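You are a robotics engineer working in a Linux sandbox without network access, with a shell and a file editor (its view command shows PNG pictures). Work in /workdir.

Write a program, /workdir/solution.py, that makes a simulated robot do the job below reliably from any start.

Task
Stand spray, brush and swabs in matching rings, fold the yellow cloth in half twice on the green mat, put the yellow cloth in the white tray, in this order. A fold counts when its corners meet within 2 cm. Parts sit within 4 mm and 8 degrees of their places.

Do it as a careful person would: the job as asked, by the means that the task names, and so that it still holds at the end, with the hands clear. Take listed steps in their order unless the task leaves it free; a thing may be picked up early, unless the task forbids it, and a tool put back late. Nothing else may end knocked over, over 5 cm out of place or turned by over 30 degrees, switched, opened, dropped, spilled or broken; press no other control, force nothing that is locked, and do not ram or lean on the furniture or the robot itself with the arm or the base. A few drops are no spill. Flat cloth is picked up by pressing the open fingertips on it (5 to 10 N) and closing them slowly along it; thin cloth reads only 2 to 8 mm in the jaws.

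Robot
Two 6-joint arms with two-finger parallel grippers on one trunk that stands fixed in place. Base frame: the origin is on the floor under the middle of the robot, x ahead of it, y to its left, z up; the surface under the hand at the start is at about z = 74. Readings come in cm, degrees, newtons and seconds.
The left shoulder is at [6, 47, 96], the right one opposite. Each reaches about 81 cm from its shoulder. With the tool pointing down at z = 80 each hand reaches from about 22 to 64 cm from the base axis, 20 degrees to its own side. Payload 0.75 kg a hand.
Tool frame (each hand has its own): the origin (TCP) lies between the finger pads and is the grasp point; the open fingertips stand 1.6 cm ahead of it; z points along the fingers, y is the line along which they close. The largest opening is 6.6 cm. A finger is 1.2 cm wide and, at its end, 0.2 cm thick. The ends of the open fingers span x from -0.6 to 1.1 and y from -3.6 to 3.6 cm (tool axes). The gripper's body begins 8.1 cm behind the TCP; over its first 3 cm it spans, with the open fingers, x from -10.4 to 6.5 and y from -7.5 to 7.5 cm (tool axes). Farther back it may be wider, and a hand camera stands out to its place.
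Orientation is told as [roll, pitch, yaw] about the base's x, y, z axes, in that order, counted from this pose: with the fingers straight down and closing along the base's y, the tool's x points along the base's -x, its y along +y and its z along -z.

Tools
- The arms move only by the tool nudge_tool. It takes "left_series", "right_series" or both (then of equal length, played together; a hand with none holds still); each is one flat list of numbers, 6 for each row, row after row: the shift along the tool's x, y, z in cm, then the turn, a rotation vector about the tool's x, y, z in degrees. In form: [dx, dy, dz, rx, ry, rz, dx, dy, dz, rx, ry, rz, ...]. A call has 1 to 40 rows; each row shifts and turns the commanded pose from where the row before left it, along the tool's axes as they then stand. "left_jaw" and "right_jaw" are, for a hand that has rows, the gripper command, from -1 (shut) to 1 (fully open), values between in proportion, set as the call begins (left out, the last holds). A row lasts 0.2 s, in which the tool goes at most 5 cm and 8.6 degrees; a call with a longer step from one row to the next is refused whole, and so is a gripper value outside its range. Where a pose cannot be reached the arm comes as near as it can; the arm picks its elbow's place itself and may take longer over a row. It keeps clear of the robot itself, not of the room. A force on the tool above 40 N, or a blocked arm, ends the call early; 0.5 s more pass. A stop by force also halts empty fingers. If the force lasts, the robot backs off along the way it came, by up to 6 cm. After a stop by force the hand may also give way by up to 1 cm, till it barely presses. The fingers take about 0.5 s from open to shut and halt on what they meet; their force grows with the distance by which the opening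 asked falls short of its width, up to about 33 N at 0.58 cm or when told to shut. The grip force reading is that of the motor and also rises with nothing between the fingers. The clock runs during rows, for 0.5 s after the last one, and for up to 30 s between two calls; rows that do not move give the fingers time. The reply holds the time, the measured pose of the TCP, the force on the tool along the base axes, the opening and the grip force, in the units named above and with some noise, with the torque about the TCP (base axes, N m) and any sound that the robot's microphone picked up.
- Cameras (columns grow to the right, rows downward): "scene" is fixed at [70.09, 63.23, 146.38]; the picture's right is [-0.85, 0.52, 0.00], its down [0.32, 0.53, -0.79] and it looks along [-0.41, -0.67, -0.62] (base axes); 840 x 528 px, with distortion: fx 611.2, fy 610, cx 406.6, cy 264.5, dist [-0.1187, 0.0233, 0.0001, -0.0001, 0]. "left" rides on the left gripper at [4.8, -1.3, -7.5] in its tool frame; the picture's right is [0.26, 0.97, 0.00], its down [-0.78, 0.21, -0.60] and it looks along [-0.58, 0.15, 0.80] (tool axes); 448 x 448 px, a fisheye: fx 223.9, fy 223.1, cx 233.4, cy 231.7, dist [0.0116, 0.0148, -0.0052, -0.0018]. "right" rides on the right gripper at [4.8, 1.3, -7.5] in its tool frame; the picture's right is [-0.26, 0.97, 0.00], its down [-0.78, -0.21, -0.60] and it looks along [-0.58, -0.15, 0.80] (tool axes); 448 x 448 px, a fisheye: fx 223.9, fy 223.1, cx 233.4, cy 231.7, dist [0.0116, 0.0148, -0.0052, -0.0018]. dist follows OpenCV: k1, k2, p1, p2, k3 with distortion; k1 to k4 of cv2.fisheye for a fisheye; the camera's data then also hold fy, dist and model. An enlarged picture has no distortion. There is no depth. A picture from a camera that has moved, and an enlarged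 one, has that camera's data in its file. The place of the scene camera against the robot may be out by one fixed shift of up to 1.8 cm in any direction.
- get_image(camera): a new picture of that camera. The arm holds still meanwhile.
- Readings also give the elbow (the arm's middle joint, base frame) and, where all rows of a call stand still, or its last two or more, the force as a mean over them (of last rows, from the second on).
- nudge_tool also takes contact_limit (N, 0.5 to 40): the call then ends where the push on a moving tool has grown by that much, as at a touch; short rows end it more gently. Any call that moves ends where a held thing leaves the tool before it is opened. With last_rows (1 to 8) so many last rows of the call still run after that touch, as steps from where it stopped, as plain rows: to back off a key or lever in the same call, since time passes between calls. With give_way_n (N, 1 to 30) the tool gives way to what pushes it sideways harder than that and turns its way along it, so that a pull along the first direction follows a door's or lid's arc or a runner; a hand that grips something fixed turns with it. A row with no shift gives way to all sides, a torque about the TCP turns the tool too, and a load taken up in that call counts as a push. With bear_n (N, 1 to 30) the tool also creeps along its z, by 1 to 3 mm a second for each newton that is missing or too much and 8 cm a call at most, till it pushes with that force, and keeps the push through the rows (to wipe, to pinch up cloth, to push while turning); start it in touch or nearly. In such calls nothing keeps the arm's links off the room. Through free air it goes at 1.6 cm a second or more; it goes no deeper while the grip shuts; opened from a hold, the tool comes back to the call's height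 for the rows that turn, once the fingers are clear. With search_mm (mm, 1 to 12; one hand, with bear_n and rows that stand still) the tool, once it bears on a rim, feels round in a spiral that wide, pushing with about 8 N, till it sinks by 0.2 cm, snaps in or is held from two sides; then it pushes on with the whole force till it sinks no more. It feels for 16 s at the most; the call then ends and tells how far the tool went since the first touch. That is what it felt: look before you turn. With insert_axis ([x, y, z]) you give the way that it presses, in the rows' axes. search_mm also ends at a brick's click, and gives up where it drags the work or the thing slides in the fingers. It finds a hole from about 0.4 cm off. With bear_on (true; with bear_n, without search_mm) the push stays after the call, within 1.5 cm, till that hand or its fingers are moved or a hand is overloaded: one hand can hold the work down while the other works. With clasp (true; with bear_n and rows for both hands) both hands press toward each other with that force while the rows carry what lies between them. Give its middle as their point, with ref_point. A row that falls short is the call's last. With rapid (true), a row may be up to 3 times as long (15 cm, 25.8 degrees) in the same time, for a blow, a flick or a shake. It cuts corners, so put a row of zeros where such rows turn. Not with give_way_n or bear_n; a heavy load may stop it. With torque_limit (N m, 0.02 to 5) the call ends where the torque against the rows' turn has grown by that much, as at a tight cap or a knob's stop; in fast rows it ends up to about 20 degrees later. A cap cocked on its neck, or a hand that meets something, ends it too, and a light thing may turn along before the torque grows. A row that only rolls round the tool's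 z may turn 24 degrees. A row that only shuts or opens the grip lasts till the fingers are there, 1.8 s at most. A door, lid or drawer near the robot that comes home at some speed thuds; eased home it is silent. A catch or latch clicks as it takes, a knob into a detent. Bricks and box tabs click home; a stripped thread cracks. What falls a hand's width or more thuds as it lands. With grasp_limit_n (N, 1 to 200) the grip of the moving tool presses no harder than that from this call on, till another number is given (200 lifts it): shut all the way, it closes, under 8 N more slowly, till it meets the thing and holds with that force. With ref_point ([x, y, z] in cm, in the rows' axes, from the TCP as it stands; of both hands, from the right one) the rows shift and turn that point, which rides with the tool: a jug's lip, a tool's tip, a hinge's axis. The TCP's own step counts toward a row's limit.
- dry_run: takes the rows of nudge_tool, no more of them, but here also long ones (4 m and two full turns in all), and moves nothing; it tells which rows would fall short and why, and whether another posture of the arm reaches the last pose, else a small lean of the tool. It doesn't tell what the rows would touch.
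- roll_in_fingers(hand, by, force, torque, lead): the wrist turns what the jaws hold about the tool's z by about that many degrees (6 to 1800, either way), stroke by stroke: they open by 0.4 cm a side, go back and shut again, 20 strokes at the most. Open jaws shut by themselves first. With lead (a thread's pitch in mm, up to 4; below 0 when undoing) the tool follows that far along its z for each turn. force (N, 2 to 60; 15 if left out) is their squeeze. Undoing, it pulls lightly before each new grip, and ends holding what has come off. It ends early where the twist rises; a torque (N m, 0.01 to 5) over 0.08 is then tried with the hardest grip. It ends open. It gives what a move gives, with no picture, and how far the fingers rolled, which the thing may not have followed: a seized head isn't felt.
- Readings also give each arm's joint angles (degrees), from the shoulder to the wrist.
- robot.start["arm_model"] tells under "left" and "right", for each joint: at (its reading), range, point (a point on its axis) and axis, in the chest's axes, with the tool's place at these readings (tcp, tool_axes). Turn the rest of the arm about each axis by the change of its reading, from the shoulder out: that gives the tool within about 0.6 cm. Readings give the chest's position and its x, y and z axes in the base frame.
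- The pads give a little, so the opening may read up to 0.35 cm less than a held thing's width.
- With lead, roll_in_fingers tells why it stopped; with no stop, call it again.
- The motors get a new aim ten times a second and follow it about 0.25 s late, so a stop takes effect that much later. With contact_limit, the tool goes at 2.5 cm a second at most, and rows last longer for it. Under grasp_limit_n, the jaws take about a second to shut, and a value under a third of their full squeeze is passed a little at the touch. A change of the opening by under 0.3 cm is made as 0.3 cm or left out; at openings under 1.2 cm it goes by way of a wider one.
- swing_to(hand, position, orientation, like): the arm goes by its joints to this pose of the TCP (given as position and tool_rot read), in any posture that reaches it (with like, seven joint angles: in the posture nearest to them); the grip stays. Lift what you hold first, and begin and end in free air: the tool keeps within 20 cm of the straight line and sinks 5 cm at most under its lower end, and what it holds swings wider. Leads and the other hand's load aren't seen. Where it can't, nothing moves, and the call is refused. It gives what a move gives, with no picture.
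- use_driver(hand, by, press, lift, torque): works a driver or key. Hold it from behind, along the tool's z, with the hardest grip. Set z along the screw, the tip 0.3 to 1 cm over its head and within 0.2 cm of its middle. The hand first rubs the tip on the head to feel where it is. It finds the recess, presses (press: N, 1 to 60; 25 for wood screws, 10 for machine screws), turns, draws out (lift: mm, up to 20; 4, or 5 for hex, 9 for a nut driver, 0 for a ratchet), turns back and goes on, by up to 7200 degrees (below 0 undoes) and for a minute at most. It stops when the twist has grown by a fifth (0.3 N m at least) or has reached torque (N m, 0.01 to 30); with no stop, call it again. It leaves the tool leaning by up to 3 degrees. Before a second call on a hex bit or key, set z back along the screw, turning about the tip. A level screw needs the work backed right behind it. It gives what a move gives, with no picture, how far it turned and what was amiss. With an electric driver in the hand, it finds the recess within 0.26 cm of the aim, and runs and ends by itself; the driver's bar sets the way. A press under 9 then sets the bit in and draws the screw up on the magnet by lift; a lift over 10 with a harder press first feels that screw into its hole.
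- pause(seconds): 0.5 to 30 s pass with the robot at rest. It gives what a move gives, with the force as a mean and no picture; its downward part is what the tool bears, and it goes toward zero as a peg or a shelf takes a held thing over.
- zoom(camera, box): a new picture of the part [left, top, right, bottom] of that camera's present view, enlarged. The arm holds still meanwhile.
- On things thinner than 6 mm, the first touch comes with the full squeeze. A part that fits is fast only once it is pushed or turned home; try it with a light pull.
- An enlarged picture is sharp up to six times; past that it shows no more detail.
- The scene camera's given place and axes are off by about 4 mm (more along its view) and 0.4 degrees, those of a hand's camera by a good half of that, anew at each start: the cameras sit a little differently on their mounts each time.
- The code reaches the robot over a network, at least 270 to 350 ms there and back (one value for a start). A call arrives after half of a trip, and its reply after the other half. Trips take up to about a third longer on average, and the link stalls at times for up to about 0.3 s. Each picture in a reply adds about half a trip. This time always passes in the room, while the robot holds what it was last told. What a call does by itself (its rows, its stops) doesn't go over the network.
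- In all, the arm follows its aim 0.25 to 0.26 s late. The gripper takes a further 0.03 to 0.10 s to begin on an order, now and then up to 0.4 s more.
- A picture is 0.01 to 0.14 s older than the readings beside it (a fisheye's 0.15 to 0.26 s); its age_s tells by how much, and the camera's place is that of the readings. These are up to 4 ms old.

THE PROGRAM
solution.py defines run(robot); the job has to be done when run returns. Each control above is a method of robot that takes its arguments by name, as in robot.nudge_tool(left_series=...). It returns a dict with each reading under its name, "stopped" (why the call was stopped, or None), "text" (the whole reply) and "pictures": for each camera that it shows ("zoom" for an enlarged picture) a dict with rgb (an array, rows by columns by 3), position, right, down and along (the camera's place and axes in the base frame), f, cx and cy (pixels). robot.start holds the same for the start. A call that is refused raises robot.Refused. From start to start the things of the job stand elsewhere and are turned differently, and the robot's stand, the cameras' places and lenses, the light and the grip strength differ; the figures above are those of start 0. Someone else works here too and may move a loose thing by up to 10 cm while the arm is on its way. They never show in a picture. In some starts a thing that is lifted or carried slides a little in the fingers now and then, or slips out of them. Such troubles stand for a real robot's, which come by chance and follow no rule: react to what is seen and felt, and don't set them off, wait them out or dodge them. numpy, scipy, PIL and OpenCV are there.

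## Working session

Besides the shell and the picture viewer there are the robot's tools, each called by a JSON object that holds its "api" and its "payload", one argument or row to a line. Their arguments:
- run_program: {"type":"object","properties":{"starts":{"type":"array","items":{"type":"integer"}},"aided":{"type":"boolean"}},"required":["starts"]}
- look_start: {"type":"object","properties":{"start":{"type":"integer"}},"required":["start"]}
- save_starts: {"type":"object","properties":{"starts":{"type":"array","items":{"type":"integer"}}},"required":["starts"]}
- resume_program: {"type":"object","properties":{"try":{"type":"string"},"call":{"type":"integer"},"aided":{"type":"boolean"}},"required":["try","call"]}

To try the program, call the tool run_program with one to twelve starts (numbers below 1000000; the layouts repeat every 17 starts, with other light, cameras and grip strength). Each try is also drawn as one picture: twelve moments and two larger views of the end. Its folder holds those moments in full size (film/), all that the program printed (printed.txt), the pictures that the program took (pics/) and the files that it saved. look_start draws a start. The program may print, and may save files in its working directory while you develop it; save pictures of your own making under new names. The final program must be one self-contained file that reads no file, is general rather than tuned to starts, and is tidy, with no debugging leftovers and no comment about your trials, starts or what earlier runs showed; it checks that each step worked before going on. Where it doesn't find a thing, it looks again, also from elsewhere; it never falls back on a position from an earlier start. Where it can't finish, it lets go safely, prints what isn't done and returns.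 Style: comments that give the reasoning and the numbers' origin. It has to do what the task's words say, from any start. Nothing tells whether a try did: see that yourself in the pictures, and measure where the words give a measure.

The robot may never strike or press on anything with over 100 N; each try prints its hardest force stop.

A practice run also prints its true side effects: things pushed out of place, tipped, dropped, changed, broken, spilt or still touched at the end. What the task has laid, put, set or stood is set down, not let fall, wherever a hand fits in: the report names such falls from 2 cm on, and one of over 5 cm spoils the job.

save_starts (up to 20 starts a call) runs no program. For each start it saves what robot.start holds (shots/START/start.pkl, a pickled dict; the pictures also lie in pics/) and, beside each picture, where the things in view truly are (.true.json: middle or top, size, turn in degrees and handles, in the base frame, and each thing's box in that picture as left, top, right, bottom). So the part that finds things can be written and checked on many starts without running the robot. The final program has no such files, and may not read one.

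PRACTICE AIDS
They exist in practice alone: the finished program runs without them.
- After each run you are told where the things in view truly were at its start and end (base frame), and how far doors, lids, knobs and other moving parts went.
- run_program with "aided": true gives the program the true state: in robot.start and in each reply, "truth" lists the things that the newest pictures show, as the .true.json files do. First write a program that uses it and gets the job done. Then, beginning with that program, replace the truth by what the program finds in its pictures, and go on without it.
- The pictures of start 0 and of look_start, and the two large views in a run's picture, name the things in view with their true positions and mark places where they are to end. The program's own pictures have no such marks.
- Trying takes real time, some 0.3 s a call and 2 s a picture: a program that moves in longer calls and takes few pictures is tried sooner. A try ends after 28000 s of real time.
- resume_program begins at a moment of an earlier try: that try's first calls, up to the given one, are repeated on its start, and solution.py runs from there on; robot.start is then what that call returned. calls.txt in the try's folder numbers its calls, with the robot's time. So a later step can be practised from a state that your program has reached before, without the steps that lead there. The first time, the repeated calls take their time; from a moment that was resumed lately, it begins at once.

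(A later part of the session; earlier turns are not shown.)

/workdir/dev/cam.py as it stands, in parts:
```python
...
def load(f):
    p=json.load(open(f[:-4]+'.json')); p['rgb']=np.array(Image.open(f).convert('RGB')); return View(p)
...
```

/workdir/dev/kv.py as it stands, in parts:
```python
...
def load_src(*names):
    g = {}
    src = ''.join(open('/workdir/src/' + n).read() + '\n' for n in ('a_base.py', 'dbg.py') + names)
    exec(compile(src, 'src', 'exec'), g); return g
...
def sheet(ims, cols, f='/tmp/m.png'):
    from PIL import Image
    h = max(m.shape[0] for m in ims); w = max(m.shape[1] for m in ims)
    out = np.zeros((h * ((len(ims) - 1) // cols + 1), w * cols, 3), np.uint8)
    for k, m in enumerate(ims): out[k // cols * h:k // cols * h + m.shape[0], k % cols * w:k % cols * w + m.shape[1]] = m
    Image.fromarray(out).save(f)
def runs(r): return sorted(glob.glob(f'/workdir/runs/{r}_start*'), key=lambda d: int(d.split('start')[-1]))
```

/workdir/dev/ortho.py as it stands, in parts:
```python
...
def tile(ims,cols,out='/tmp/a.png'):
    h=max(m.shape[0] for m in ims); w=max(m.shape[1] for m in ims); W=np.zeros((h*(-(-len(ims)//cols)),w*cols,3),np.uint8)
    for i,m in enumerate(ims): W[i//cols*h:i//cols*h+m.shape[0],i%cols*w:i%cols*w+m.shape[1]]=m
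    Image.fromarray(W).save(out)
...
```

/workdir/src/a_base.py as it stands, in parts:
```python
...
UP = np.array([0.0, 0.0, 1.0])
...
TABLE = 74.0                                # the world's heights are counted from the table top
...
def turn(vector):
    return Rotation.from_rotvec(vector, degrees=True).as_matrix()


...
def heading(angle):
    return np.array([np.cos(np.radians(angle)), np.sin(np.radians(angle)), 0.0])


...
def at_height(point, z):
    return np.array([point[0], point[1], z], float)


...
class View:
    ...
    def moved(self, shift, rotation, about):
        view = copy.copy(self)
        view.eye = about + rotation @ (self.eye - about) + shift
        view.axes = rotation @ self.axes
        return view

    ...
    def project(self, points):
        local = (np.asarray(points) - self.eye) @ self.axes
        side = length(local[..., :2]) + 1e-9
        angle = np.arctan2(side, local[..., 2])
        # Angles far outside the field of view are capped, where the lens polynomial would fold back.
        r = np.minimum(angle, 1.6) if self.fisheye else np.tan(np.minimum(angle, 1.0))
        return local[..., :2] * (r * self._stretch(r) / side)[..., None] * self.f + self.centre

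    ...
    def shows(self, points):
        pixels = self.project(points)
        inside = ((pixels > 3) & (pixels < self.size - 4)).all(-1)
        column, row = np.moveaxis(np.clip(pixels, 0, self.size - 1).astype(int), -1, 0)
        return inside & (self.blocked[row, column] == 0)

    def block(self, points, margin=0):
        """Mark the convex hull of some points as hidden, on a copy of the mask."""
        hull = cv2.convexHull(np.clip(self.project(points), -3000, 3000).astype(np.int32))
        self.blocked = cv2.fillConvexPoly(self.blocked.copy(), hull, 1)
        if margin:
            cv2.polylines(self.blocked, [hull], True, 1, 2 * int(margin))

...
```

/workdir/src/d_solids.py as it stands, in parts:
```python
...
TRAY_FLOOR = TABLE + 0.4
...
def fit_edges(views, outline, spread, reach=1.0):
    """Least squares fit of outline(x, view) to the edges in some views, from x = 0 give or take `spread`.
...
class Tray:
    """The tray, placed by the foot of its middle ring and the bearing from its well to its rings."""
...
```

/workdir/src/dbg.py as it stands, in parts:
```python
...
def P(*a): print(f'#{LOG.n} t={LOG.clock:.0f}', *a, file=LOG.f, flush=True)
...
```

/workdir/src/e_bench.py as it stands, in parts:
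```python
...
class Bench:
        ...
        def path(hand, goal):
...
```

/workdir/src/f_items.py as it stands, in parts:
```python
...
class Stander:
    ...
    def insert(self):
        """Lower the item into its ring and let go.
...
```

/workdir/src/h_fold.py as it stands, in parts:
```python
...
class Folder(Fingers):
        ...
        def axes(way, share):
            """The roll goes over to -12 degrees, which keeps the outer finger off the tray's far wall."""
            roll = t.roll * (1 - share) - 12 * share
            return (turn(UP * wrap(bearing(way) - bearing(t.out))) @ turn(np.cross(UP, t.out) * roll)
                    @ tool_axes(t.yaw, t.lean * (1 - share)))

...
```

View /tmp/m.png

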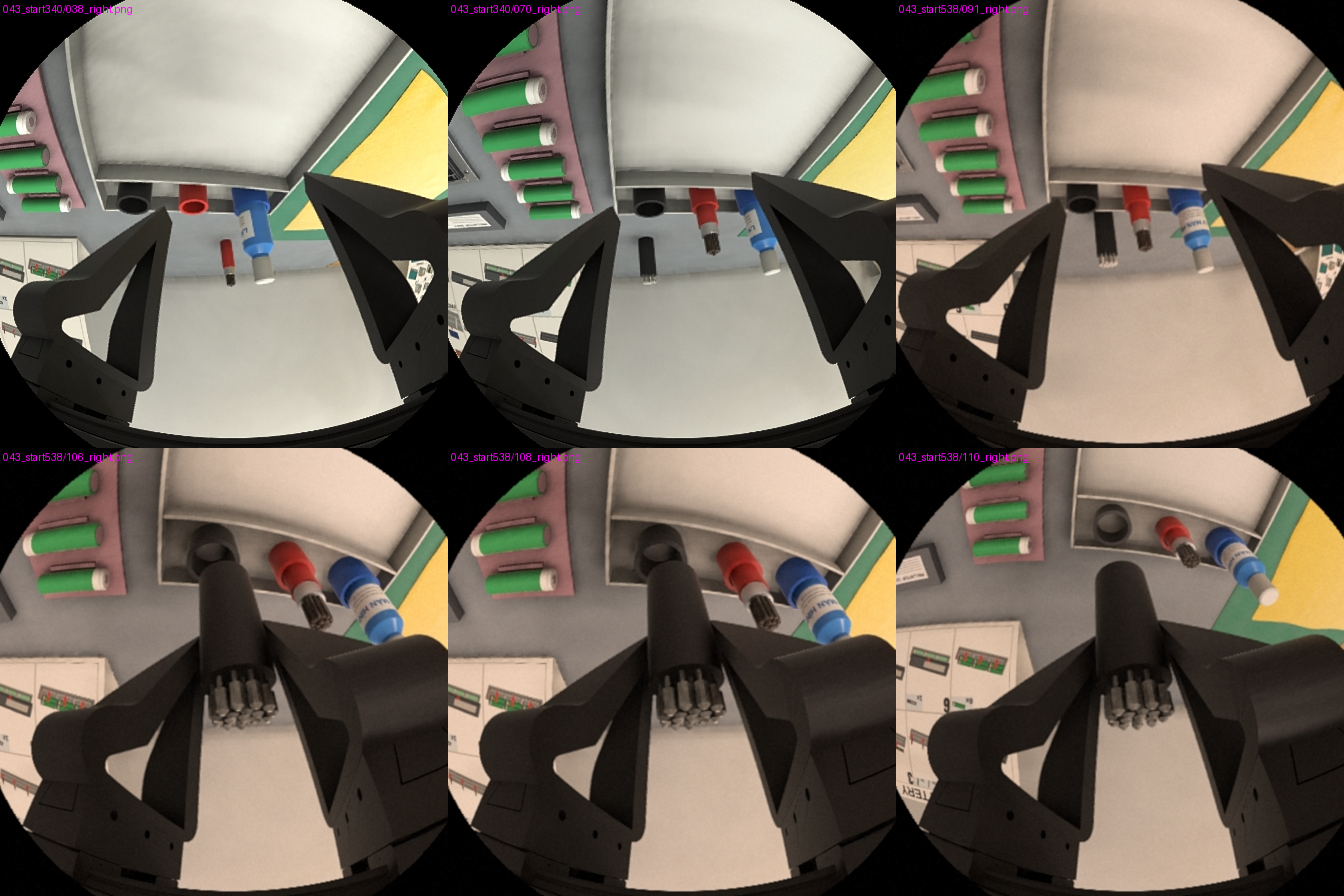

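```bash
cd /workdir; cat dev/kv.py | head -60; for s in 358 376 502 538; do echo "$s: $(grep -E '  ring' runs/043_start$s/out.txt | tail -n +9 | head -6 | sed -E 's/^#([0-9]+) t=[0-9]+ +ring/\1/' | tr '\n' '|')"; done; python3 - <<'E'
import cv2,numpy as np
ims=[]
import glob
for s,n in ((538,108),(538,115),(538,122)):
    m=cv2.imread(f'/workdir/runs/043_start{s}/pics/{n:03d}_right.png')[40:180,130:290]
    m=(255*(m/255.)**0.6).astype(np.uint8)
    ims.append(cv2.resize(m,None,fx=3.5,fy=3.5,interpolation=cv2.INTER_CUBIC))
cv2.imwrite('/tmp/m.png',np.hstack(ims))
E
```

```text
import sys, pickle, glob, os, re
import numpy as np, cv2
def load_src(*names):
    g = {}
    src = ''.join(open('/workdir/src/' + n).read() + '\n' for n in ('a_base.py', 'dbg.py') + names)
    exec(compile(src, 'src', 'exec'), g); return g
def views_of(G, f):
    d = pickle.load(open(f, 'rb')); vs = []
    for w in d['views']:
        v = G['View'].__new__(G['View']); v.__dict__.update(w); v.smooth = cv2.GaussianBlur(v.rgb.astype(np.float32), (0, 0), 0.7); vs.append(v)
    return vs, d
def ortho(v, c, half, n, z):
    s = np.linspace(half, -half, n); X, Y = np.meshgrid(s, s, indexing='ij')
    P = np.dstack([c[0] + X, c[1] + Y, np.full_like(X, z)])
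    return v.sample(v.rgb, v.project(P)).clip(0, 255).astype(np.uint8)
def mark(m, c, half, p, col):
    n = m.shape[0]; cv2.circle(m, (int((half - (p[1] - c[1])) / 2 / half * n), int((half - (p[0] - c[0])) / 2 / half * n)), 2, col, -1)
def sheet(ims, cols, f='/tmp/m.png'):
    from PIL import Image
    h = max(m.shape[0] for m in ims); w = max(m.shape[1] for m in ims)
    out = np.zeros((h * ((len(ims) - 1) // cols + 1), w * cols, 3), np.uint8)
    for k, m in enumerate(ims): out[k // cols * h:k // cols * h + m.shape[0], k % cols * w:k % cols * w + m.shape[1]] = m
    Image.fromarray(out).save(f)
def runs(r): return sorted(glob.glob(f'/workdir/runs/{r}_start*'), key=lambda d: int(d.split('start')[-1]))
358: 72 [ 52.27 -31.35  74.2 ] 0.79|73 [ 52.2  -31.34  74.38] 0.73|75 [ 52.19 -31.33  74.24] 0.8|76 [ 52.16 -31.31  74.35] 0.75|
376: 75 [ 52.1  -41.23  74.27] 0.41|75 [ 53.09 -41.2   74.2 ] 0.29|75 [ 52.69 -40.47  73.94] 0.45|75 [ 51.67 -40.62  74.26] 0.4|75 [ 51.18 -41.33  74.73] 0.5|75 [ 51.62 -42.1   74.41] 0.31|
502: 72 [ 52.54 -31.45  74.42] 0.75|73 [ 52.46 -31.46  74.63] 0.76|75 [ 52.46 -31.49  74.49] 0.81|76 [ 52.43 -31.47  74.57] 0.76|81 [ 52.49 -31.47  74.55] 0.79|82 [ 52.48 -31.45  74.59] 0.79|
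538: 31 [ 53.84 -17.71  74.11] 0.46|31 [ 53.5  -16.48  74.03] 0.34|31 [ 51.97 -16.56  74.18] 0.33|31 [ 51.15 -16.63  73.93] 0.31|31 [ 50.69 -17.28  74.1 ] 0.36|31 [ 50.48 -18.49  74.46] 0.48|
```

View /tmp/m.png

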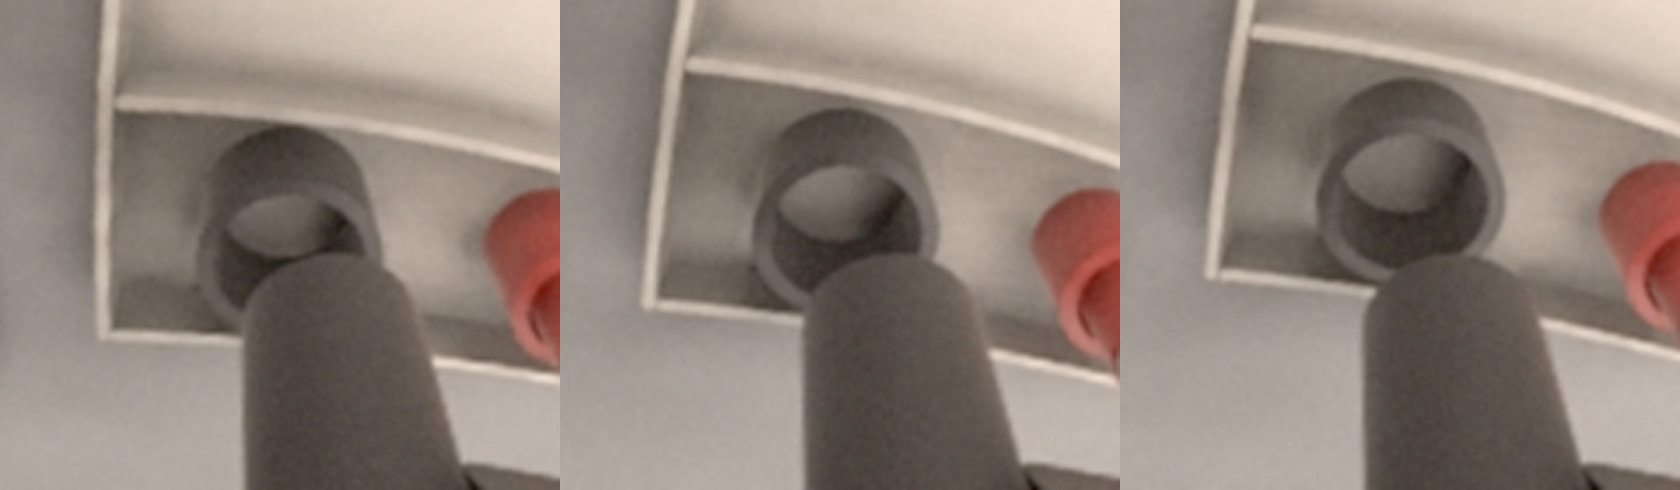

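```bash
cd /workdir; ls dev runs | tr '\n' ' '; echo; grep -l 'log.pkl' dev/*.py; for s in 340 358 376 394 412 430 448 466 484 502 520 538; do echo "$s: $(grep -cE '  ring' runs/043_start$s/out.txt) $(grep -E 'ENTER' runs/043_start$s/out.txt | wc -l)"; done | tr '\n' ' '; grep -vE 'locate' runs/043_start538/out.txt | sed -n 1,22p | cut -c1-140
```

```text
dev: c.sh cam.py e1.py e2.py e3.py e4.py e5.py e6.py e7.py f.sh fit.py g.sh kv.py lib0.py lib1.py mk.sh mont.py ortho.py rs.py t1.py t10.py t11.py t12.py t13.py t2.py t3.py t4.py t5.py t6.py t7.py t8.py t9.py v.sh  runs: 002_start0 003_start0 004_start0 005_start0 005_start10 005_start17 005_start3 006_start0 006_start102 006_start119 006_start136 006_start153 006_start17 006_start170 006_start187 006_start34 006_start51 006_start68 006_start85 007_start0 007_start102 007_start119 007_start136 007_start153 007_start17 007_start170 007_start187 007_start34 007_start51 007_start68 007_start85 008_start1 008_start15 008_start5 008_start6 009_start15 009_start5 010_start5 010_start7 011_start0 011_start2 011_start4 012_start12 012_start5 012_start7 012_start8 013_start12 013_start5 013_start7 014_start17 014_start18 014_start19 014_start20 014_start21 014_start23 014_start26 014_start27 014_start28 014_start30 014_start31 014_start33 015_start0 015_start109 015_start123 015_start151 015_start161 015_start170 015_start194 015_start24 015_start38 015_start59 015_start81 015_start85 016_start0 016_start112 016_start134 016_start139 016_start162 016_start175 016_start199 016_start24 016_start38 016_start59 016_start81 016_start87 017_start0 017_start100 017_start24 017_start38 017_start64 017_start70 018_start0 018_start100 018_start105 018_start128 018_start141 018_start153 018_start177 018_start191 018_start24 018_start38 018_start64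 018_start70 019_start0 019_start100 019_start105 019_start128 019_start141 019_start153 019_start177 019_start191 019_start24 019_start38 019_start64 019_start70 020_start0 020_start100 020_start105 020_start128 020_start141 020_start24 020_start38 020_start64 020_start70 021_start0 021_start100 021_start105 021_start128 021_start141 021_start153 021_start177 021_start191 021_start24 021_start38 021_start64 021_start70 022_start0 022_start100 022_start105 022_start128 022_start141 022_start153 022_start177 022_start191 022_start24 022_start38 022_start64 022_start70 023_start0 023_start111 023_start129 023_start147 023_start165 023_start18 023_start183 023_start201 023_start37 023_start57 023_start75 023_start93 024_start0 024_start100 024_start105 024_start128 024_start141 024_start153 024_start177 024_start191 024_start24 024_start38 024_start64 024_start70 025_start0 025_start100 025_start105 025_start128 025_start141 025_start153 025_start177 025_start191 025_start24 025_start38 025_start64 025_start70 026_start0 026_start100 026_start105 026_start128 026_start141 026_start153 026_start177 026_start191 026_start24 026_start38 026_start64 026_start70 027_start0 027_start24 028_start1 028_start101 028_start106 028_start129 028_start142 028_start154 028_start178 028_start192 028_start25 028_start39 028_start65 028_start71 029_start0 029_start109 029_start128 029_start146 029_start164 029_start182 029_start19 029_start202 029_start37 029_start55 029_start73 029_start91 030_start1 030_start104 030_start122 030_start140 030_start158 030_start176 030_start194 030_start25 030_start47 030_start65 030_start84 030_start85 031_start0 031_start110 031_start128 031_start146 031_start164 031_start182 031_start19 031_start202 031_start37 031_start55 031_start74 031_start92 032_start19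 033_start87 034_start1 034_start111 034_start129 034_start147 034_start165 034_start185 034_start203 034_start21 034_start39 034_start57 034_start75 034_start93 035_start0 035_start110 035_start128 035_start146 035_start164 035_start182 035_start20 035_start200 035_start38 035_start56 035_start74 035_start92 036_start104 036_start12 036_start122 036_start140 036_start158 036_start176 036_start194 036_start30 036_start48 036_start66 036_start84 036_start86 037_start0 037_start18 037_start36 037_start54 037_start72 037_start91 038_start110 038_start124 038_start145 038_start163 038_start18 038_start181 038_start199 038_start2 038_start37 038_start55 038_start74 038_start92 039_start114 039_start132 039_start151 039_start154 039_start178 039_start19 039_start198 039_start34 039_start55 039_start6 039_start73 039_start94 040_start1 040_start116 040_start121 040_start152 040_start164 040_start176 040_start20 040_start202 040_start39 040_start58 040_start80 040_start95 041_start1 041_start106 041_start134 041_start152 041_start162 041_start183 041_start192 041_start20 041_start45 041_start53 041_start74 041_start95 042_start1 042_start106 042_start134 042_start152 042_start20 042_start45 042_start53 042_start74 042_start95 043_start340 043_start358 043_start376 043_start394 043_start412 043_start430 043_start448 043_start466 043_start484 043_start502 043_start520 043_start538 
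dev/lib0.py
dev/lib1.py
dev/t10.py
dev/t2.py
dev/t3.py
dev/t7.py
340: 8 2 358: 12 3 376: 96 5 394: 8 2 412: 8 2 430: 8 2 448: 12 3 466: 12 3 484: 8 2 502: 16 4 520: 12 3 538: 179 2 #4 t=3 mat [46.99  8.04 74.2 ] 0.0 [-0.55 -0.39  0.03] [ 0.55  0.39 -0.29]
#6 t=6 tray marks 25 25 53 0.5557023817166251
#9 t=10 tray False [ 51.54 -24.62  74.37] -0.9 0.32 ([41.8, -25.0, 75.7], 0)
#9 t=10 tray marks 25 25 193 0.566902766120552
#9 t=10 tray True [ 53.01 -25.21  74.44] -2.2 0.81 ([41.8, -25.0, 75.7], 0)
#9 t=10 found spray [ 58.94 -22.54  73.99] 0.45 0.28 ([59.4, -21.9, 79.6], 0)
#9 t=10 found brush [ 62.09 -37.21  73.94] 0.5 1.0 ([61.1, -36.8, 78.2], 0)
#9 t=10 found swabs [ 58.57 -28.36  73.9 ] 0.64 0.4 ([58.9, -27.8, 78.0], 0)
#12 t=15 tray False [ 52.92 -25.22  74.45] 0.3 0.31 ([41.8, -25.0, 75.7], 0)
#12 t=15 tray marks 25 25 126 0.9132529094934851
#12 t=15 tray True [ 51.83 -25.05  74.2 ] 0.1 0.96 ([41.8, -25.0, 75.7], 0)
#12 t=15 found spray [ 59.26 -21.75  73.66] 0.74 0.94 ([59.4, -21.9, 79.6], 0)
#12 t=15 found brush [ 60.7  -36.26  73.97] 0.47 1.0 ([61.1, -36.8, 78.2], 0)
#12 t=15 found swabs [ 58.86 -27.66  73.53] 0.7 1.0 ([58.9, -27.8, 78.0], 0)
#12 t=15 plan spray [ 1.3 74.4 25.   1.1]
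#14 t=22 see spray [ 60.3  -21.29  73.74] 0.5 ([59.4, -21.9, 79.6], 0)
#19 t=30 tray False [ 52.17 -24.99  74.12] -0.8 0.81 ([41.8, -25.0, 75.7], 0)
#19 t=30 found spray [ 59.72 -21.71  73.8 ] 0.63 0.96 ([59.4, -21.9, 79.6], 0)
#19 t=30 found brush [ 61.19 -36.68  73.72] 0.7 1.0 ([61.1, -36.8, 78.2], 0)
#19 t=30 found swabs [ 59.23 -27.68  73.69] 0.75 1.0 ([58.9, -27.8, 78.0], 0)
#19 t=30 plan spray [ 1.3 74.2 25.   1.1]
#21 t=36 see spray [ 60.39 -21.46  73.85] 0.78 ([59.4, -21.9, 79.6], 0)
```

```bash
cd /workdir; for s in 538 376; do grep -E 'locate' runs/043_start$s/out.txt | cut -c1-140; done; cat src/c_mat.py; grep -n 'log.pkl' -B3 -A16 dev/t10.py | head -60
```

```text
#3 t=3 locate left [-0.4  -0.44  0.03] [-3.73  0.86  2.57] 333
#4 t=3 locate right [ 0.71  0.34 -0.29] [-4.19 -4.77  2.71] 252
#8 t=10 locate right [-0.   -0.07 -0.05] [-0.5   0.2  -0.27] 72
#11 t=15 locate right [-0.28  0.25 -0.15] [0.03 2.09 0.95] 121
#18 t=30 locate right [-0.   -0.02 -0.01] [-0.12 -0.21  0.28] 68
#52 t=78 locate right [-0. -0. -0.] [-0.02 -0.02  0.02] 51
#78 t=116 locate right [-0. -0. -0.] [-0.03 -0.01  0.02] 52
#3 t=3 locate left [-0.26  1.57 -0.42] [-1.22 -0.51  1.44] 292
#4 t=3 locate right [-0.73  1.98  0.01] [ 2.68  1.78 -3.99] 255
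#8 t=10 locate right [0.   0.04 0.03] [ 0.27 -0.26  0.4 ] 57
#11 t=16 locate right [ 0.08 -0.51 -0.05] [ 1.33 -1.54 -0.33] 116
#37 t=58 locate right [ 0.03 -0.02  0.01] [ 0.16 -0.31 -0.19] 53
#63 t=98 locate right [ 0.03 -0.    0.03] [ 0.19 -0.24 -0.16] 55
#135 t=191 locate left [ 0.08  0.02 -0.04] [-0.06  0.2  -0.03] 260
#136 t=191 locate right [-0.11  0.2  -0.11] [-0.32  1.5   0.26] 206
#139 t=198 locate left [ 0.07 -0.31  0.12] [ 0.14 -0.47  0.01] 330
#140 t=198 locate right [ 0.26 -0.12  0.43] [-0.18 -1.25  0.11] 275
#152 t=235 locate left [ 0.03  0.08 -0.2 ] [ 0.45  0.46 -0.09] 197
#153 t=235 locate right [-0.13  0.17 -0.07] [0.26 1.14 0.19] 154
#156 t=240 locate left [-0.    0.14 -0.01] [ 0.1  -0.01  0.17] 137
#159 t=244 locate right [ 0.18  0.   -0.02] [-0.23 -0.13 -1.75] 173
#185 t=289 locate left [-0.03 -0.02 -0.07] [-0.31 -0.03 -0.12] 200
#186 t=289 locate right [-0.01  0.05 -0.01] [0.13 0.43 1.56] 149
#190 t=296 locate right [ 0.06 -0.28 -0.11] [ 0.52 -1.64 -0.54] 121
#193 t=299 locate right [-0.09 -0.14 -0.11] [0.23 0.43 0.41] 170
#196 t=305 locate right [ 0.09 -0.   -0.07] [-1.53 -0.22 -0.47] 82
#216 t=341 locate right [-0.1   0.34 -0.02] [1.13 0.93 0.71] 148
# ---------------------------------------------------------------- the mat as a landmark

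def border(view, matches, weights):
    """The border of one colour's area to a fraction of a pixel: pixels, outward normals, colours within and beyond.

    The weights on red, green and blue make a measure that is high on that colour and low on its neighbours.
    """
    area = matches(cv2.GaussianBlur(view.rgb, (0, 0), 1.0)).astype(np.uint8)
    area = cv2.morphologyEx(area, cv2.MORPH_OPEN, np.ones((3, 3), np.uint8))
    contours = [c[:, 0] for c in cv2.findContours(area, cv2.RETR_LIST, cv2.CHAIN_APPROX_NONE)[0] if len(c) > 30]
    pixels = np.concatenate(contours + [np.zeros((1, 2))])[::2]
    soft = cv2.GaussianBlur(area.astype(np.float32), (0, 0), 2)
    normals = -unit(view.sample(np.dstack([cv2.Sobel(soft, -1, 1, 0), cv2.Sobel(soft, -1, 0, 1)]), pixels))
    steps = np.linspace(-2.5, 3.5, 13)
    profile = view.sample(view.smooth, pixels[:, None] + steps[:, None] * normals[:, None])
    # The edge lies where the measure has fallen half way: the area under its normalised profile.
    chroma = profile @ weights
    high, low = chroma[:, :2].mean(1), chroma[:, -2:].mean(1)
    share = np.clip((chroma - low[:, None]) / np.maximum(high - low, 1)[:, None], 0, 1)
    offset = steps[0] + (share[:, 1:] + share[:, :-1]).sum(1) * (steps[1] - steps[0]) / 2
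    keep = (high - low > 0.55 * high) & ((pixels > 5) & (pixels < view.size - 6)).all(1)
    return ((pixels + offset[:, None] * normals)[keep], normals[keep],
            profile[keep, :2].mean(1), profile[keep, -2:].mean(1))


def mat_border(view):
    """Where the green meets the grey table. A darker neighbour is a finger or an arm in front of the mat."""
    pixels, normals, within, beyond = border(view, is_green, np.array([-1.0, 1.0, 0.0]))
    keep = (beyond.max(1) > 0.7 * within.max(1)) & (hsv(beyond)[1] < 0.25)
    return pixels[keep], normals[keep]


def on_level(view, pixels, normals, z):
    """Border pixels and their normals, laid on a level."""
    points = view.on_level(pixels, z)
    return points, unit(np.cross(UP, view.on_level(pixels + normals[:, ::-1] * [-1, 1], z) - points))


class Mat:
    def __init__(self, middle, yaw):
        self.middle, self.yaw = at_height(middle, MAT_TOP), yaw

    def outline(self):
        steps = np.arange(-MAT_SIZE / 2, MAT_SIZE / 2, 0.1)[:, None]
        normals = [heading(self.yaw + 90 * k) for k in range(4)]
        points = [self.middle + n * MAT_SIZE / 2 + steps * np.cross(UP, n) for n in normals]
        return np.concatenate(points), np.repeat(normals, len(steps), 0)

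    def holds(self, points, margin=0.0):
        local = (points - self.middle) @ turn(UP * self.yaw)
        return np.abs(local[..., :2]).max(-1) < MAT_SIZE / 2 + margin


def find_mat(view):
    """The square of the mat's size on which most of the green border lies, or None."""
    points, normals = on_level(view, *mat_border(view), MAT_TOP)
    near = length(points[:, :2]) < 110   # no farther than the arms could work
    points, normals = points[near], normals[near]
    best, most = None, 60
    for yaw in np.arange(-45, 45, 0.5):
        middle, support = np.zeros(3), []
        for axis in (heading(yaw), heading(yaw + 90)):
            facing = normals @ axis
            votes = (points @ axis - np.sign(facing) * MAT_SIZE / 2)[np.abs(facing) > 0.95]
            if len(votes) < 15:
                break
            # Opposite edges may disagree by 1 cm, as the camera's given height is off by up to 2 cm.
            apart = np.abs(votes[:, None] - votes)
            agree = votes[apart[np.argmax((apart < 1.5).sum(1))] < 1.5]
            middle += axis * agree.mean()
            support.append(np.exp(-(apart / 0.3) ** 2).sum() ** 0.5)
        if len(support) == 2 and sum(support) > most:
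            best, most = Mat(middle, yaw), sum(support)
    return best


def register(view, mat, about, spread):
    """The shift and turn (about a point) that lay the mat's border in a view on its known outline.

    spread: how far the camera may be off, in cm and degrees. Also returns the number of points that fit.
    """
    pixels, normals = mat_border(view)
    rays, outward = view.rays(pixels), view.rays(pixels + normals)
    rays, outward = rays[rays[:, 2] < -0.15], outward[rays[:, 2] < -0.15]
    if len(rays) < 30:
        return np.zeros(3), np.eye(3), 0
    points, lines = mat.outline()
    tree, prior, error = cKDTree(points), np.diag(np.repeat(spread, 3) ** -2.0), np.zeros(6)
    # Each round trusts only points within so many pixels of their line: wide first, then narrow.
    for scale in (25, 15, 10, 6, 4, 2.5, 1.5, 1, 1, 1):
        rotation = turn(error[3:])
        arm = rotation @ (view.eye - about)
        eye, ray, beside = about + arm + error[:3], rays @ rotation.T, outward @ rotation.T
        slant = np.maximum(-ray[:, 2], 0.03)
        apart, nearest = tree.query(eye + ray * ((eye[2] - MAT_TOP) / slant)[:, None])
        sight, normal = points[nearest] - eye, lines[nearest]
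        # The miss is the ray's angle to the plane through the eye and the outline's tangent.
        plane = unit(np.cross(np.cross(UP, normal), sight))
        plane *= np.sign((plane * normal).sum(1))[:, None]
        distance = length(sight)[:, None]
        miss = (plane * ray).sum(1) * view.f[0]
        slopes = view.f[0] * np.c_[plane / distance, np.radians(np.cross(ray, plane) + np.cross(arm, plane) / distance)]
        same_side = (unit(beside - ray) * plane).sum(1) > 0.7
        close = apart < 3 * scale * distance[:, 0] / view.f[0] / slant + 0.1
        weights = same_side * close / (1 + (miss / scale) ** 2) ** 2
        weighted = slopes.T * weights / (2 * scale) ** 2
        error -= np.linalg.solve(weighted @ slopes + prior, weighted @ miss + prior @ error)
    return error[:3], turn(error[3:]), int((weights > 0.25).sum())


4-np.set_printoptions(precision=2,suppress=True,linewidth=200)
5-W=np.full((6*150,6*260,3),255,np.uint8)
6-for si,s in enumerate((0,2,4)):
7:  L=pickle.load(open(f'/workdir/runs/011_start{s}/log.pkl','rb'))['calls']
8-  for hi,h in enumerate(('left','right')):
9-    lag=[];dq=[];Ji=[];r=[]
10-    for a,b in zip(L,L[1:]):
11-        a,b=a[h],b[h]; J=b['J']; 
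12-        if length(b['read'][0]-a['read'][0])>8: continue
13-        lag.append(np.linalg.solve(J,np.r_[b['aim'][0]-b['read'][0],turn_vector(b['aim'][1]@b['read'][1].T)]))
14-        dq.append(np.linalg.solve(J,np.r_[b['read'][0]-a['read'][0],turn_vector(b['read'][1]@a['read'][1].T)])); Ji.append(np.linalg.inv(J)); r.append(abs(J[2,1]))
15-    lag,dq,Ji,r=map(np.array,(lag,dq,Ji,r))
16-    o=[]
17-    for j in range(6):
18-        k=np.abs(dq[:,j])>.3; A=np.c_[np.ones(k.sum()),np.sign(dq[k,j]),(r[k]-.85),(r[k]-.85)*np.sign(dq[k,j])]; c=np.linalg.lstsq(A,lag[k,j],rcond=None)[0]
19-        o.append('%5.2f %4.2f(%5.1f %4.1f)±%.2f'%(*c,(A@c-lag[k,j]).std()))
20-        x0=(si*2+hi)*260+130; y0=j*150+75
21-        cv2.line(W,(x0-120,y0),(x0+120,y0),(200,200,200)); cv2.line(W,(x0,y0-70),(x0,y0+70),(200,200,200))
22-        for d,l,rr in zip(dq[:,j],lag[:,j],r): cv2.circle(W,(int(x0+np.clip(d*35,-120,120)),int(y0-np.clip((l-c[0])*40,-72,72))),2,(int(np.clip((rr-.7)*700,0,255)),0,int(255-np.clip((rr-.7)*700,0,255))),-1)
23-    print(s,h[0],' | '.join(o))
```

```bash
cd /workdir; cat > dev/lv.py <<'E'
# views of a run, in their true places as the program had them
import json, re, glob, pickle, numpy as np
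from PIL import Image
def run_views(G, d, want=lambda p: True):
    L = pickle.load(open(d + '/log.pkl', 'rb'))['pics']
    files = [f for f in sorted(glob.glob(d + '/pics/*.png')) if '/000_' not in f]
    assert len(files) == len(L), (len(files), len(L))
    for f, p in zip(files, L):
        p = dict(p, file=f, zoom='zoom' in f)
        if not want(p): continue
        j = json.load(open(f[:-4] + '.json')); j['rgb'] = np.array(Image.open(f).convert('RGB'))
        v = G['View'](j)
        if p['cam'] == 'scene': v = v.moved(*p['off'], v.eye)
        else:
            v = v.moved(*p['off']); point, axes = p['pose']
            for side in (1, -1):
                c = G['finger_corners'](p['gap'], side)
                ch = (c[:, None, None] + np.linspace(0, 1, 5)[:, None] * (c - c[:, None])[:, :, None]).reshape(-1, 3)
                v.block(point + ch[ch[:, 2] > -6] @ axes.T, margin=0.02 * v.f[0])
            if v.fisheye:
                rays = v.rays(np.dstack(np.meshgrid(*map(np.arange, v.size))))
                v.blocked |= (rays @ v.axes[:, 2] < np.cos(np.radians(61))) | (rays @ axes[:, 2] < 0.1)
        yield v, p
def lines(d): return [(int(l.split()[0][1:]), l.split(None, 2)[2].strip()) for l in open(d + '/out.txt') if l.startswith('#')]
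def vec(s): return np.array([float(x) for x in re.search(r'\[([^\]]*)\]', s).group(1).replace(',', ' ').split()])
E
cat runs/043_start340/pics/009_right.json; echo; cat > dev/w1.py <<'E'
import sys; sys.path.insert(0,'/workdir/dev')
from kv import *; from lv import *
G=load_src('b_rig.py','c_mat.py','d_solids.py'); globals().update({k:v for k,v in G.items() if k[0]!='_' and k not in('runs','mark')})
def walls(tray, H, T, LX, LY, DIV):
    a,b=heading(tray.yaw),heading(tray.yaw+90); mid=at_height(tray.middle,TABLE+H); P=[];N=[]
    for n,t,d,l,c in ((a,b,LX/2-T/2,LY,0),(a,b,-LX/2+T/2,LY,0),(a,b,DIV,LY,0),(b,a,LY/2-T/2,LX,0),(b,a,-LY/2+T/2,LX,0)):
        s=np.linspace(-l/2+1,l/2-1,14)[:,None]
        for side in (1,-1): P.append(mid+n*(d+side*T/2)+s*t); N.append(np.tile(n*side,(14,1)))
    return np.concatenate(P),np.concatenate(N)
ims=[]
for d in runs('043'):
    Ls=lines(d); vs={p['n']:(v,p) for v,p in run_views(G,d,lambda p:p['cam']=='right' and p['n']<14)}
    n,l=[(n,l) for n,l in Ls if l.startswith('tray') and 'marks' not in l and n<15][-1]
    v,p=vs[n-1]; foot=at_height(vec(l),TRAY_FLOOR); yaw=float(l.split(']')[1].split()[0]); about=p['pose'][0]
    def outline(x,view):
        t=Tray(foot+[x[0],x[1],0],yaw+x[5],[]); R=turn([x[3],x[4],0])
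        parts=t.outline(view.eye)+[('white',*walls(t,2.4+x[6],0.4+x[7],26+x[8],20.6+x[9],7.4+x[10]))]
        return [(c,about+(q-about)@R.T+UP*x[2],m) for c,q,m in parts]
    x,fit=fit_edges([v],outline,[1,1,.5,2,2,3,.5,.1,.2,.2,.2],1.0)
    print(d[-3:],x,round(fit,2))
    m=cv2.resize(v.rgb,None,fx=2,fy=2)
    for c,q,_ in outline(x,v):
        for u in v.project(q)[v.shows(q)]: cv2.circle(m,tuple(((u+.5)*2).astype(int).tolist()),1,(255,0,255),-1)
    ims.append(m[:560,100:800])
sheet([ims[0],ims[-1]],2)
E
python3 dev/w1.py
```

```text
{"position": [43.69, -30.0, 97.47], "right": [-0.1171, 0.9844, 0.1315], "down": [0.4927, -0.0574, 0.8683], "along": [0.8623, 0.1665, -0.4783], "f": 223.9, "cx": 233.4, "cy": 231.7, "fy": 223.1, "dist": [0.0116, 0.0148, -0.0052, -0.0018], "model": "fisheye", "age_s": 0.186}
340 [ 0.09 -0.1   0.2  -0.07 -0.22 -0.54  0.01 -0.07 -0.08 -0.31 -0.01] 0.81
358 [-0.07 -0.22 -0.33 -0.66 -1.07  1.57  0.03 -0.05 -0.05 -0.21 -0.02] 0.81
376 [-0.25  0.53  0.04 -1.44  0.78  0.29  0.03 -0.09 -0.16  0.19  0.  ] 0.87
394 [ 0.16  0.03 -0.05  0.72  0.83 -0.43 -0.11 -0.05 -0.   -0.22 -0.  ] 0.82
412 [-0.04  0.65  0.21 -2.06  0.82 -2.21  0.06  0.01 -0.04 -0.01  0.2 ] 0.34
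430 [ 0.07 -0.19 -0.29  1.16  0.33  0.13 -0.08 -0.07 -0.21  0.24 -0.02] 0.73
448 [ 0.3   0.31  0.3   0.51  1.27 -0.66 -0.05 -0.01 -0.12 -0.27 -0.02] 0.77
466 [ 0.08 -0.02  0.    0.6   0.33 -0.08 -0.12 -0.07  0.02 -0.24  0.02] 0.8
484 [ 0.25  0.05 -0.09 -0.2   1.12 -0.42 -0.02 -0.04 -0.08 -0.28 -0.03] 0.82
502 [-0.2  -0.17  0.13  0.44 -0.96  0.51 -0.04 -0.06 -0.02 -0.28 -0.01] 0.82
520 [-0.15  0.04 -0.25  0.31  0.46 -0.09 -0.03 -0.04 -0.05  0.33 -0.01] 0.81
538 [ 0.57 -0.05  0.36 -0.   -0.07  3.75 -0.    0.   -0.14  0.04  0.02] 0.59
```

View /tmp/m.png

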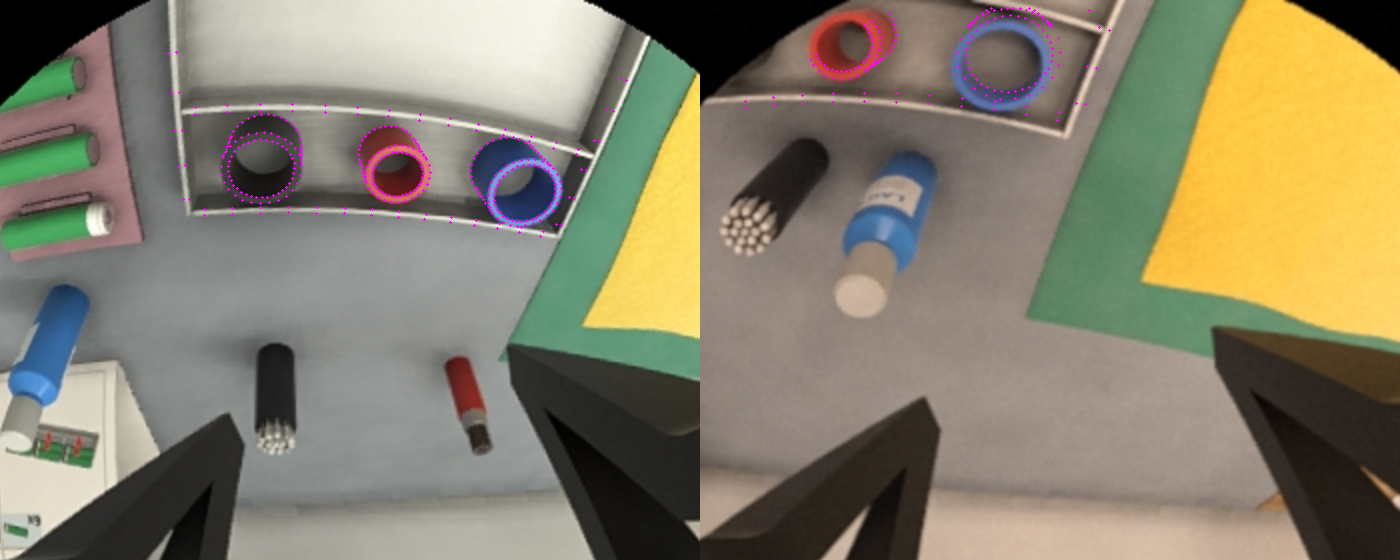

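```bash
cd /workdir; python3 - <<'E'
import json,glob
for t in json.load(open(sorted(glob.glob('shots/0/pics/*scene*.true.json'))[0])):
    if 'tray' in str(t): print(t)
E
sed -i 's/def walls(tray, H, T, LX, LY, DIV):/def walls(tray, H, T, LX, LY, DIV, OFF):/; s/mid=at_height(tray.middle,TABLE+H)/mid=at_height(tray.middle,TABLE+H)+b*OFF/; s/0.4+x\[7\],26+x\[8\],20.6+x\[9\],7.4+x\[10\])/0.32+x[7],25.9+x[8],20.5+x[9],7.4+x[10],0.2+x[11])/; s/,.2,.2,.2\],1.0/,.2,.2,.2,.2],1.0/' dev/w1.py; python3 dev/w1.py
```

```text
340 [ 0.09 -0.11  0.2  -0.05 -0.23 -0.53  0.   -0.   -0.02  0.07 -0.01 -0.01] 0.82
358 [-0.08 -0.23 -0.33 -0.63 -1.1   1.59 -0.01  0.02  0.06  0.1  -0.02 -0.04] 0.83
376 [-0.25  0.53  0.03 -1.44  0.77  0.29 -0.   -0.02 -0.04  0.01  0.    0.02] 0.85
394 [ 0.16  0.03 -0.03  0.68  0.83 -0.44 -0.    0.01 -0.01  0.12 -0.03 -0.  ] 0.83
412 [-0.19 -0.11 -0.1   0.45  0.1  -0.46  0.01  0.06 -0.05 -0.14  0.31 -0.12] 0.33
430 [ 0.06 -0.2  -0.3   1.19  0.29  0.14 -0.01  0.03 -0.12  0.13 -0.05  0.03] 0.77
448 [ 0.32  0.31  0.31  0.51  1.34 -0.67 -0.03  0.05 -0.09  0.21 -0.02  0.01] 0.77
466 [ 0.08 -0.01  0.03  0.55  0.34 -0.1  -0.   -0.   -0.02  0.07 -0.01 -0.01] 0.81
484 [ 0.24  0.05 -0.08 -0.22  1.09 -0.45 -0.    0.04 -0.    0.12 -0.03 -0.02] 0.84
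502 [-0.21 -0.19  0.13  0.47 -0.97  0.53 -0.    0.01  0.02  0.08 -0.02 -0.02] 0.83
520 [-0.16  0.03 -0.25  0.34  0.44 -0.08  0.    0.03  0.01  0.1  -0.02 -0.01] 0.83
538 [ 0.65  0.01  0.45 -0.12  0.33  4.08 -0.    0.01 -0.13 -0.06  0.11 -0.12] 0.59
```

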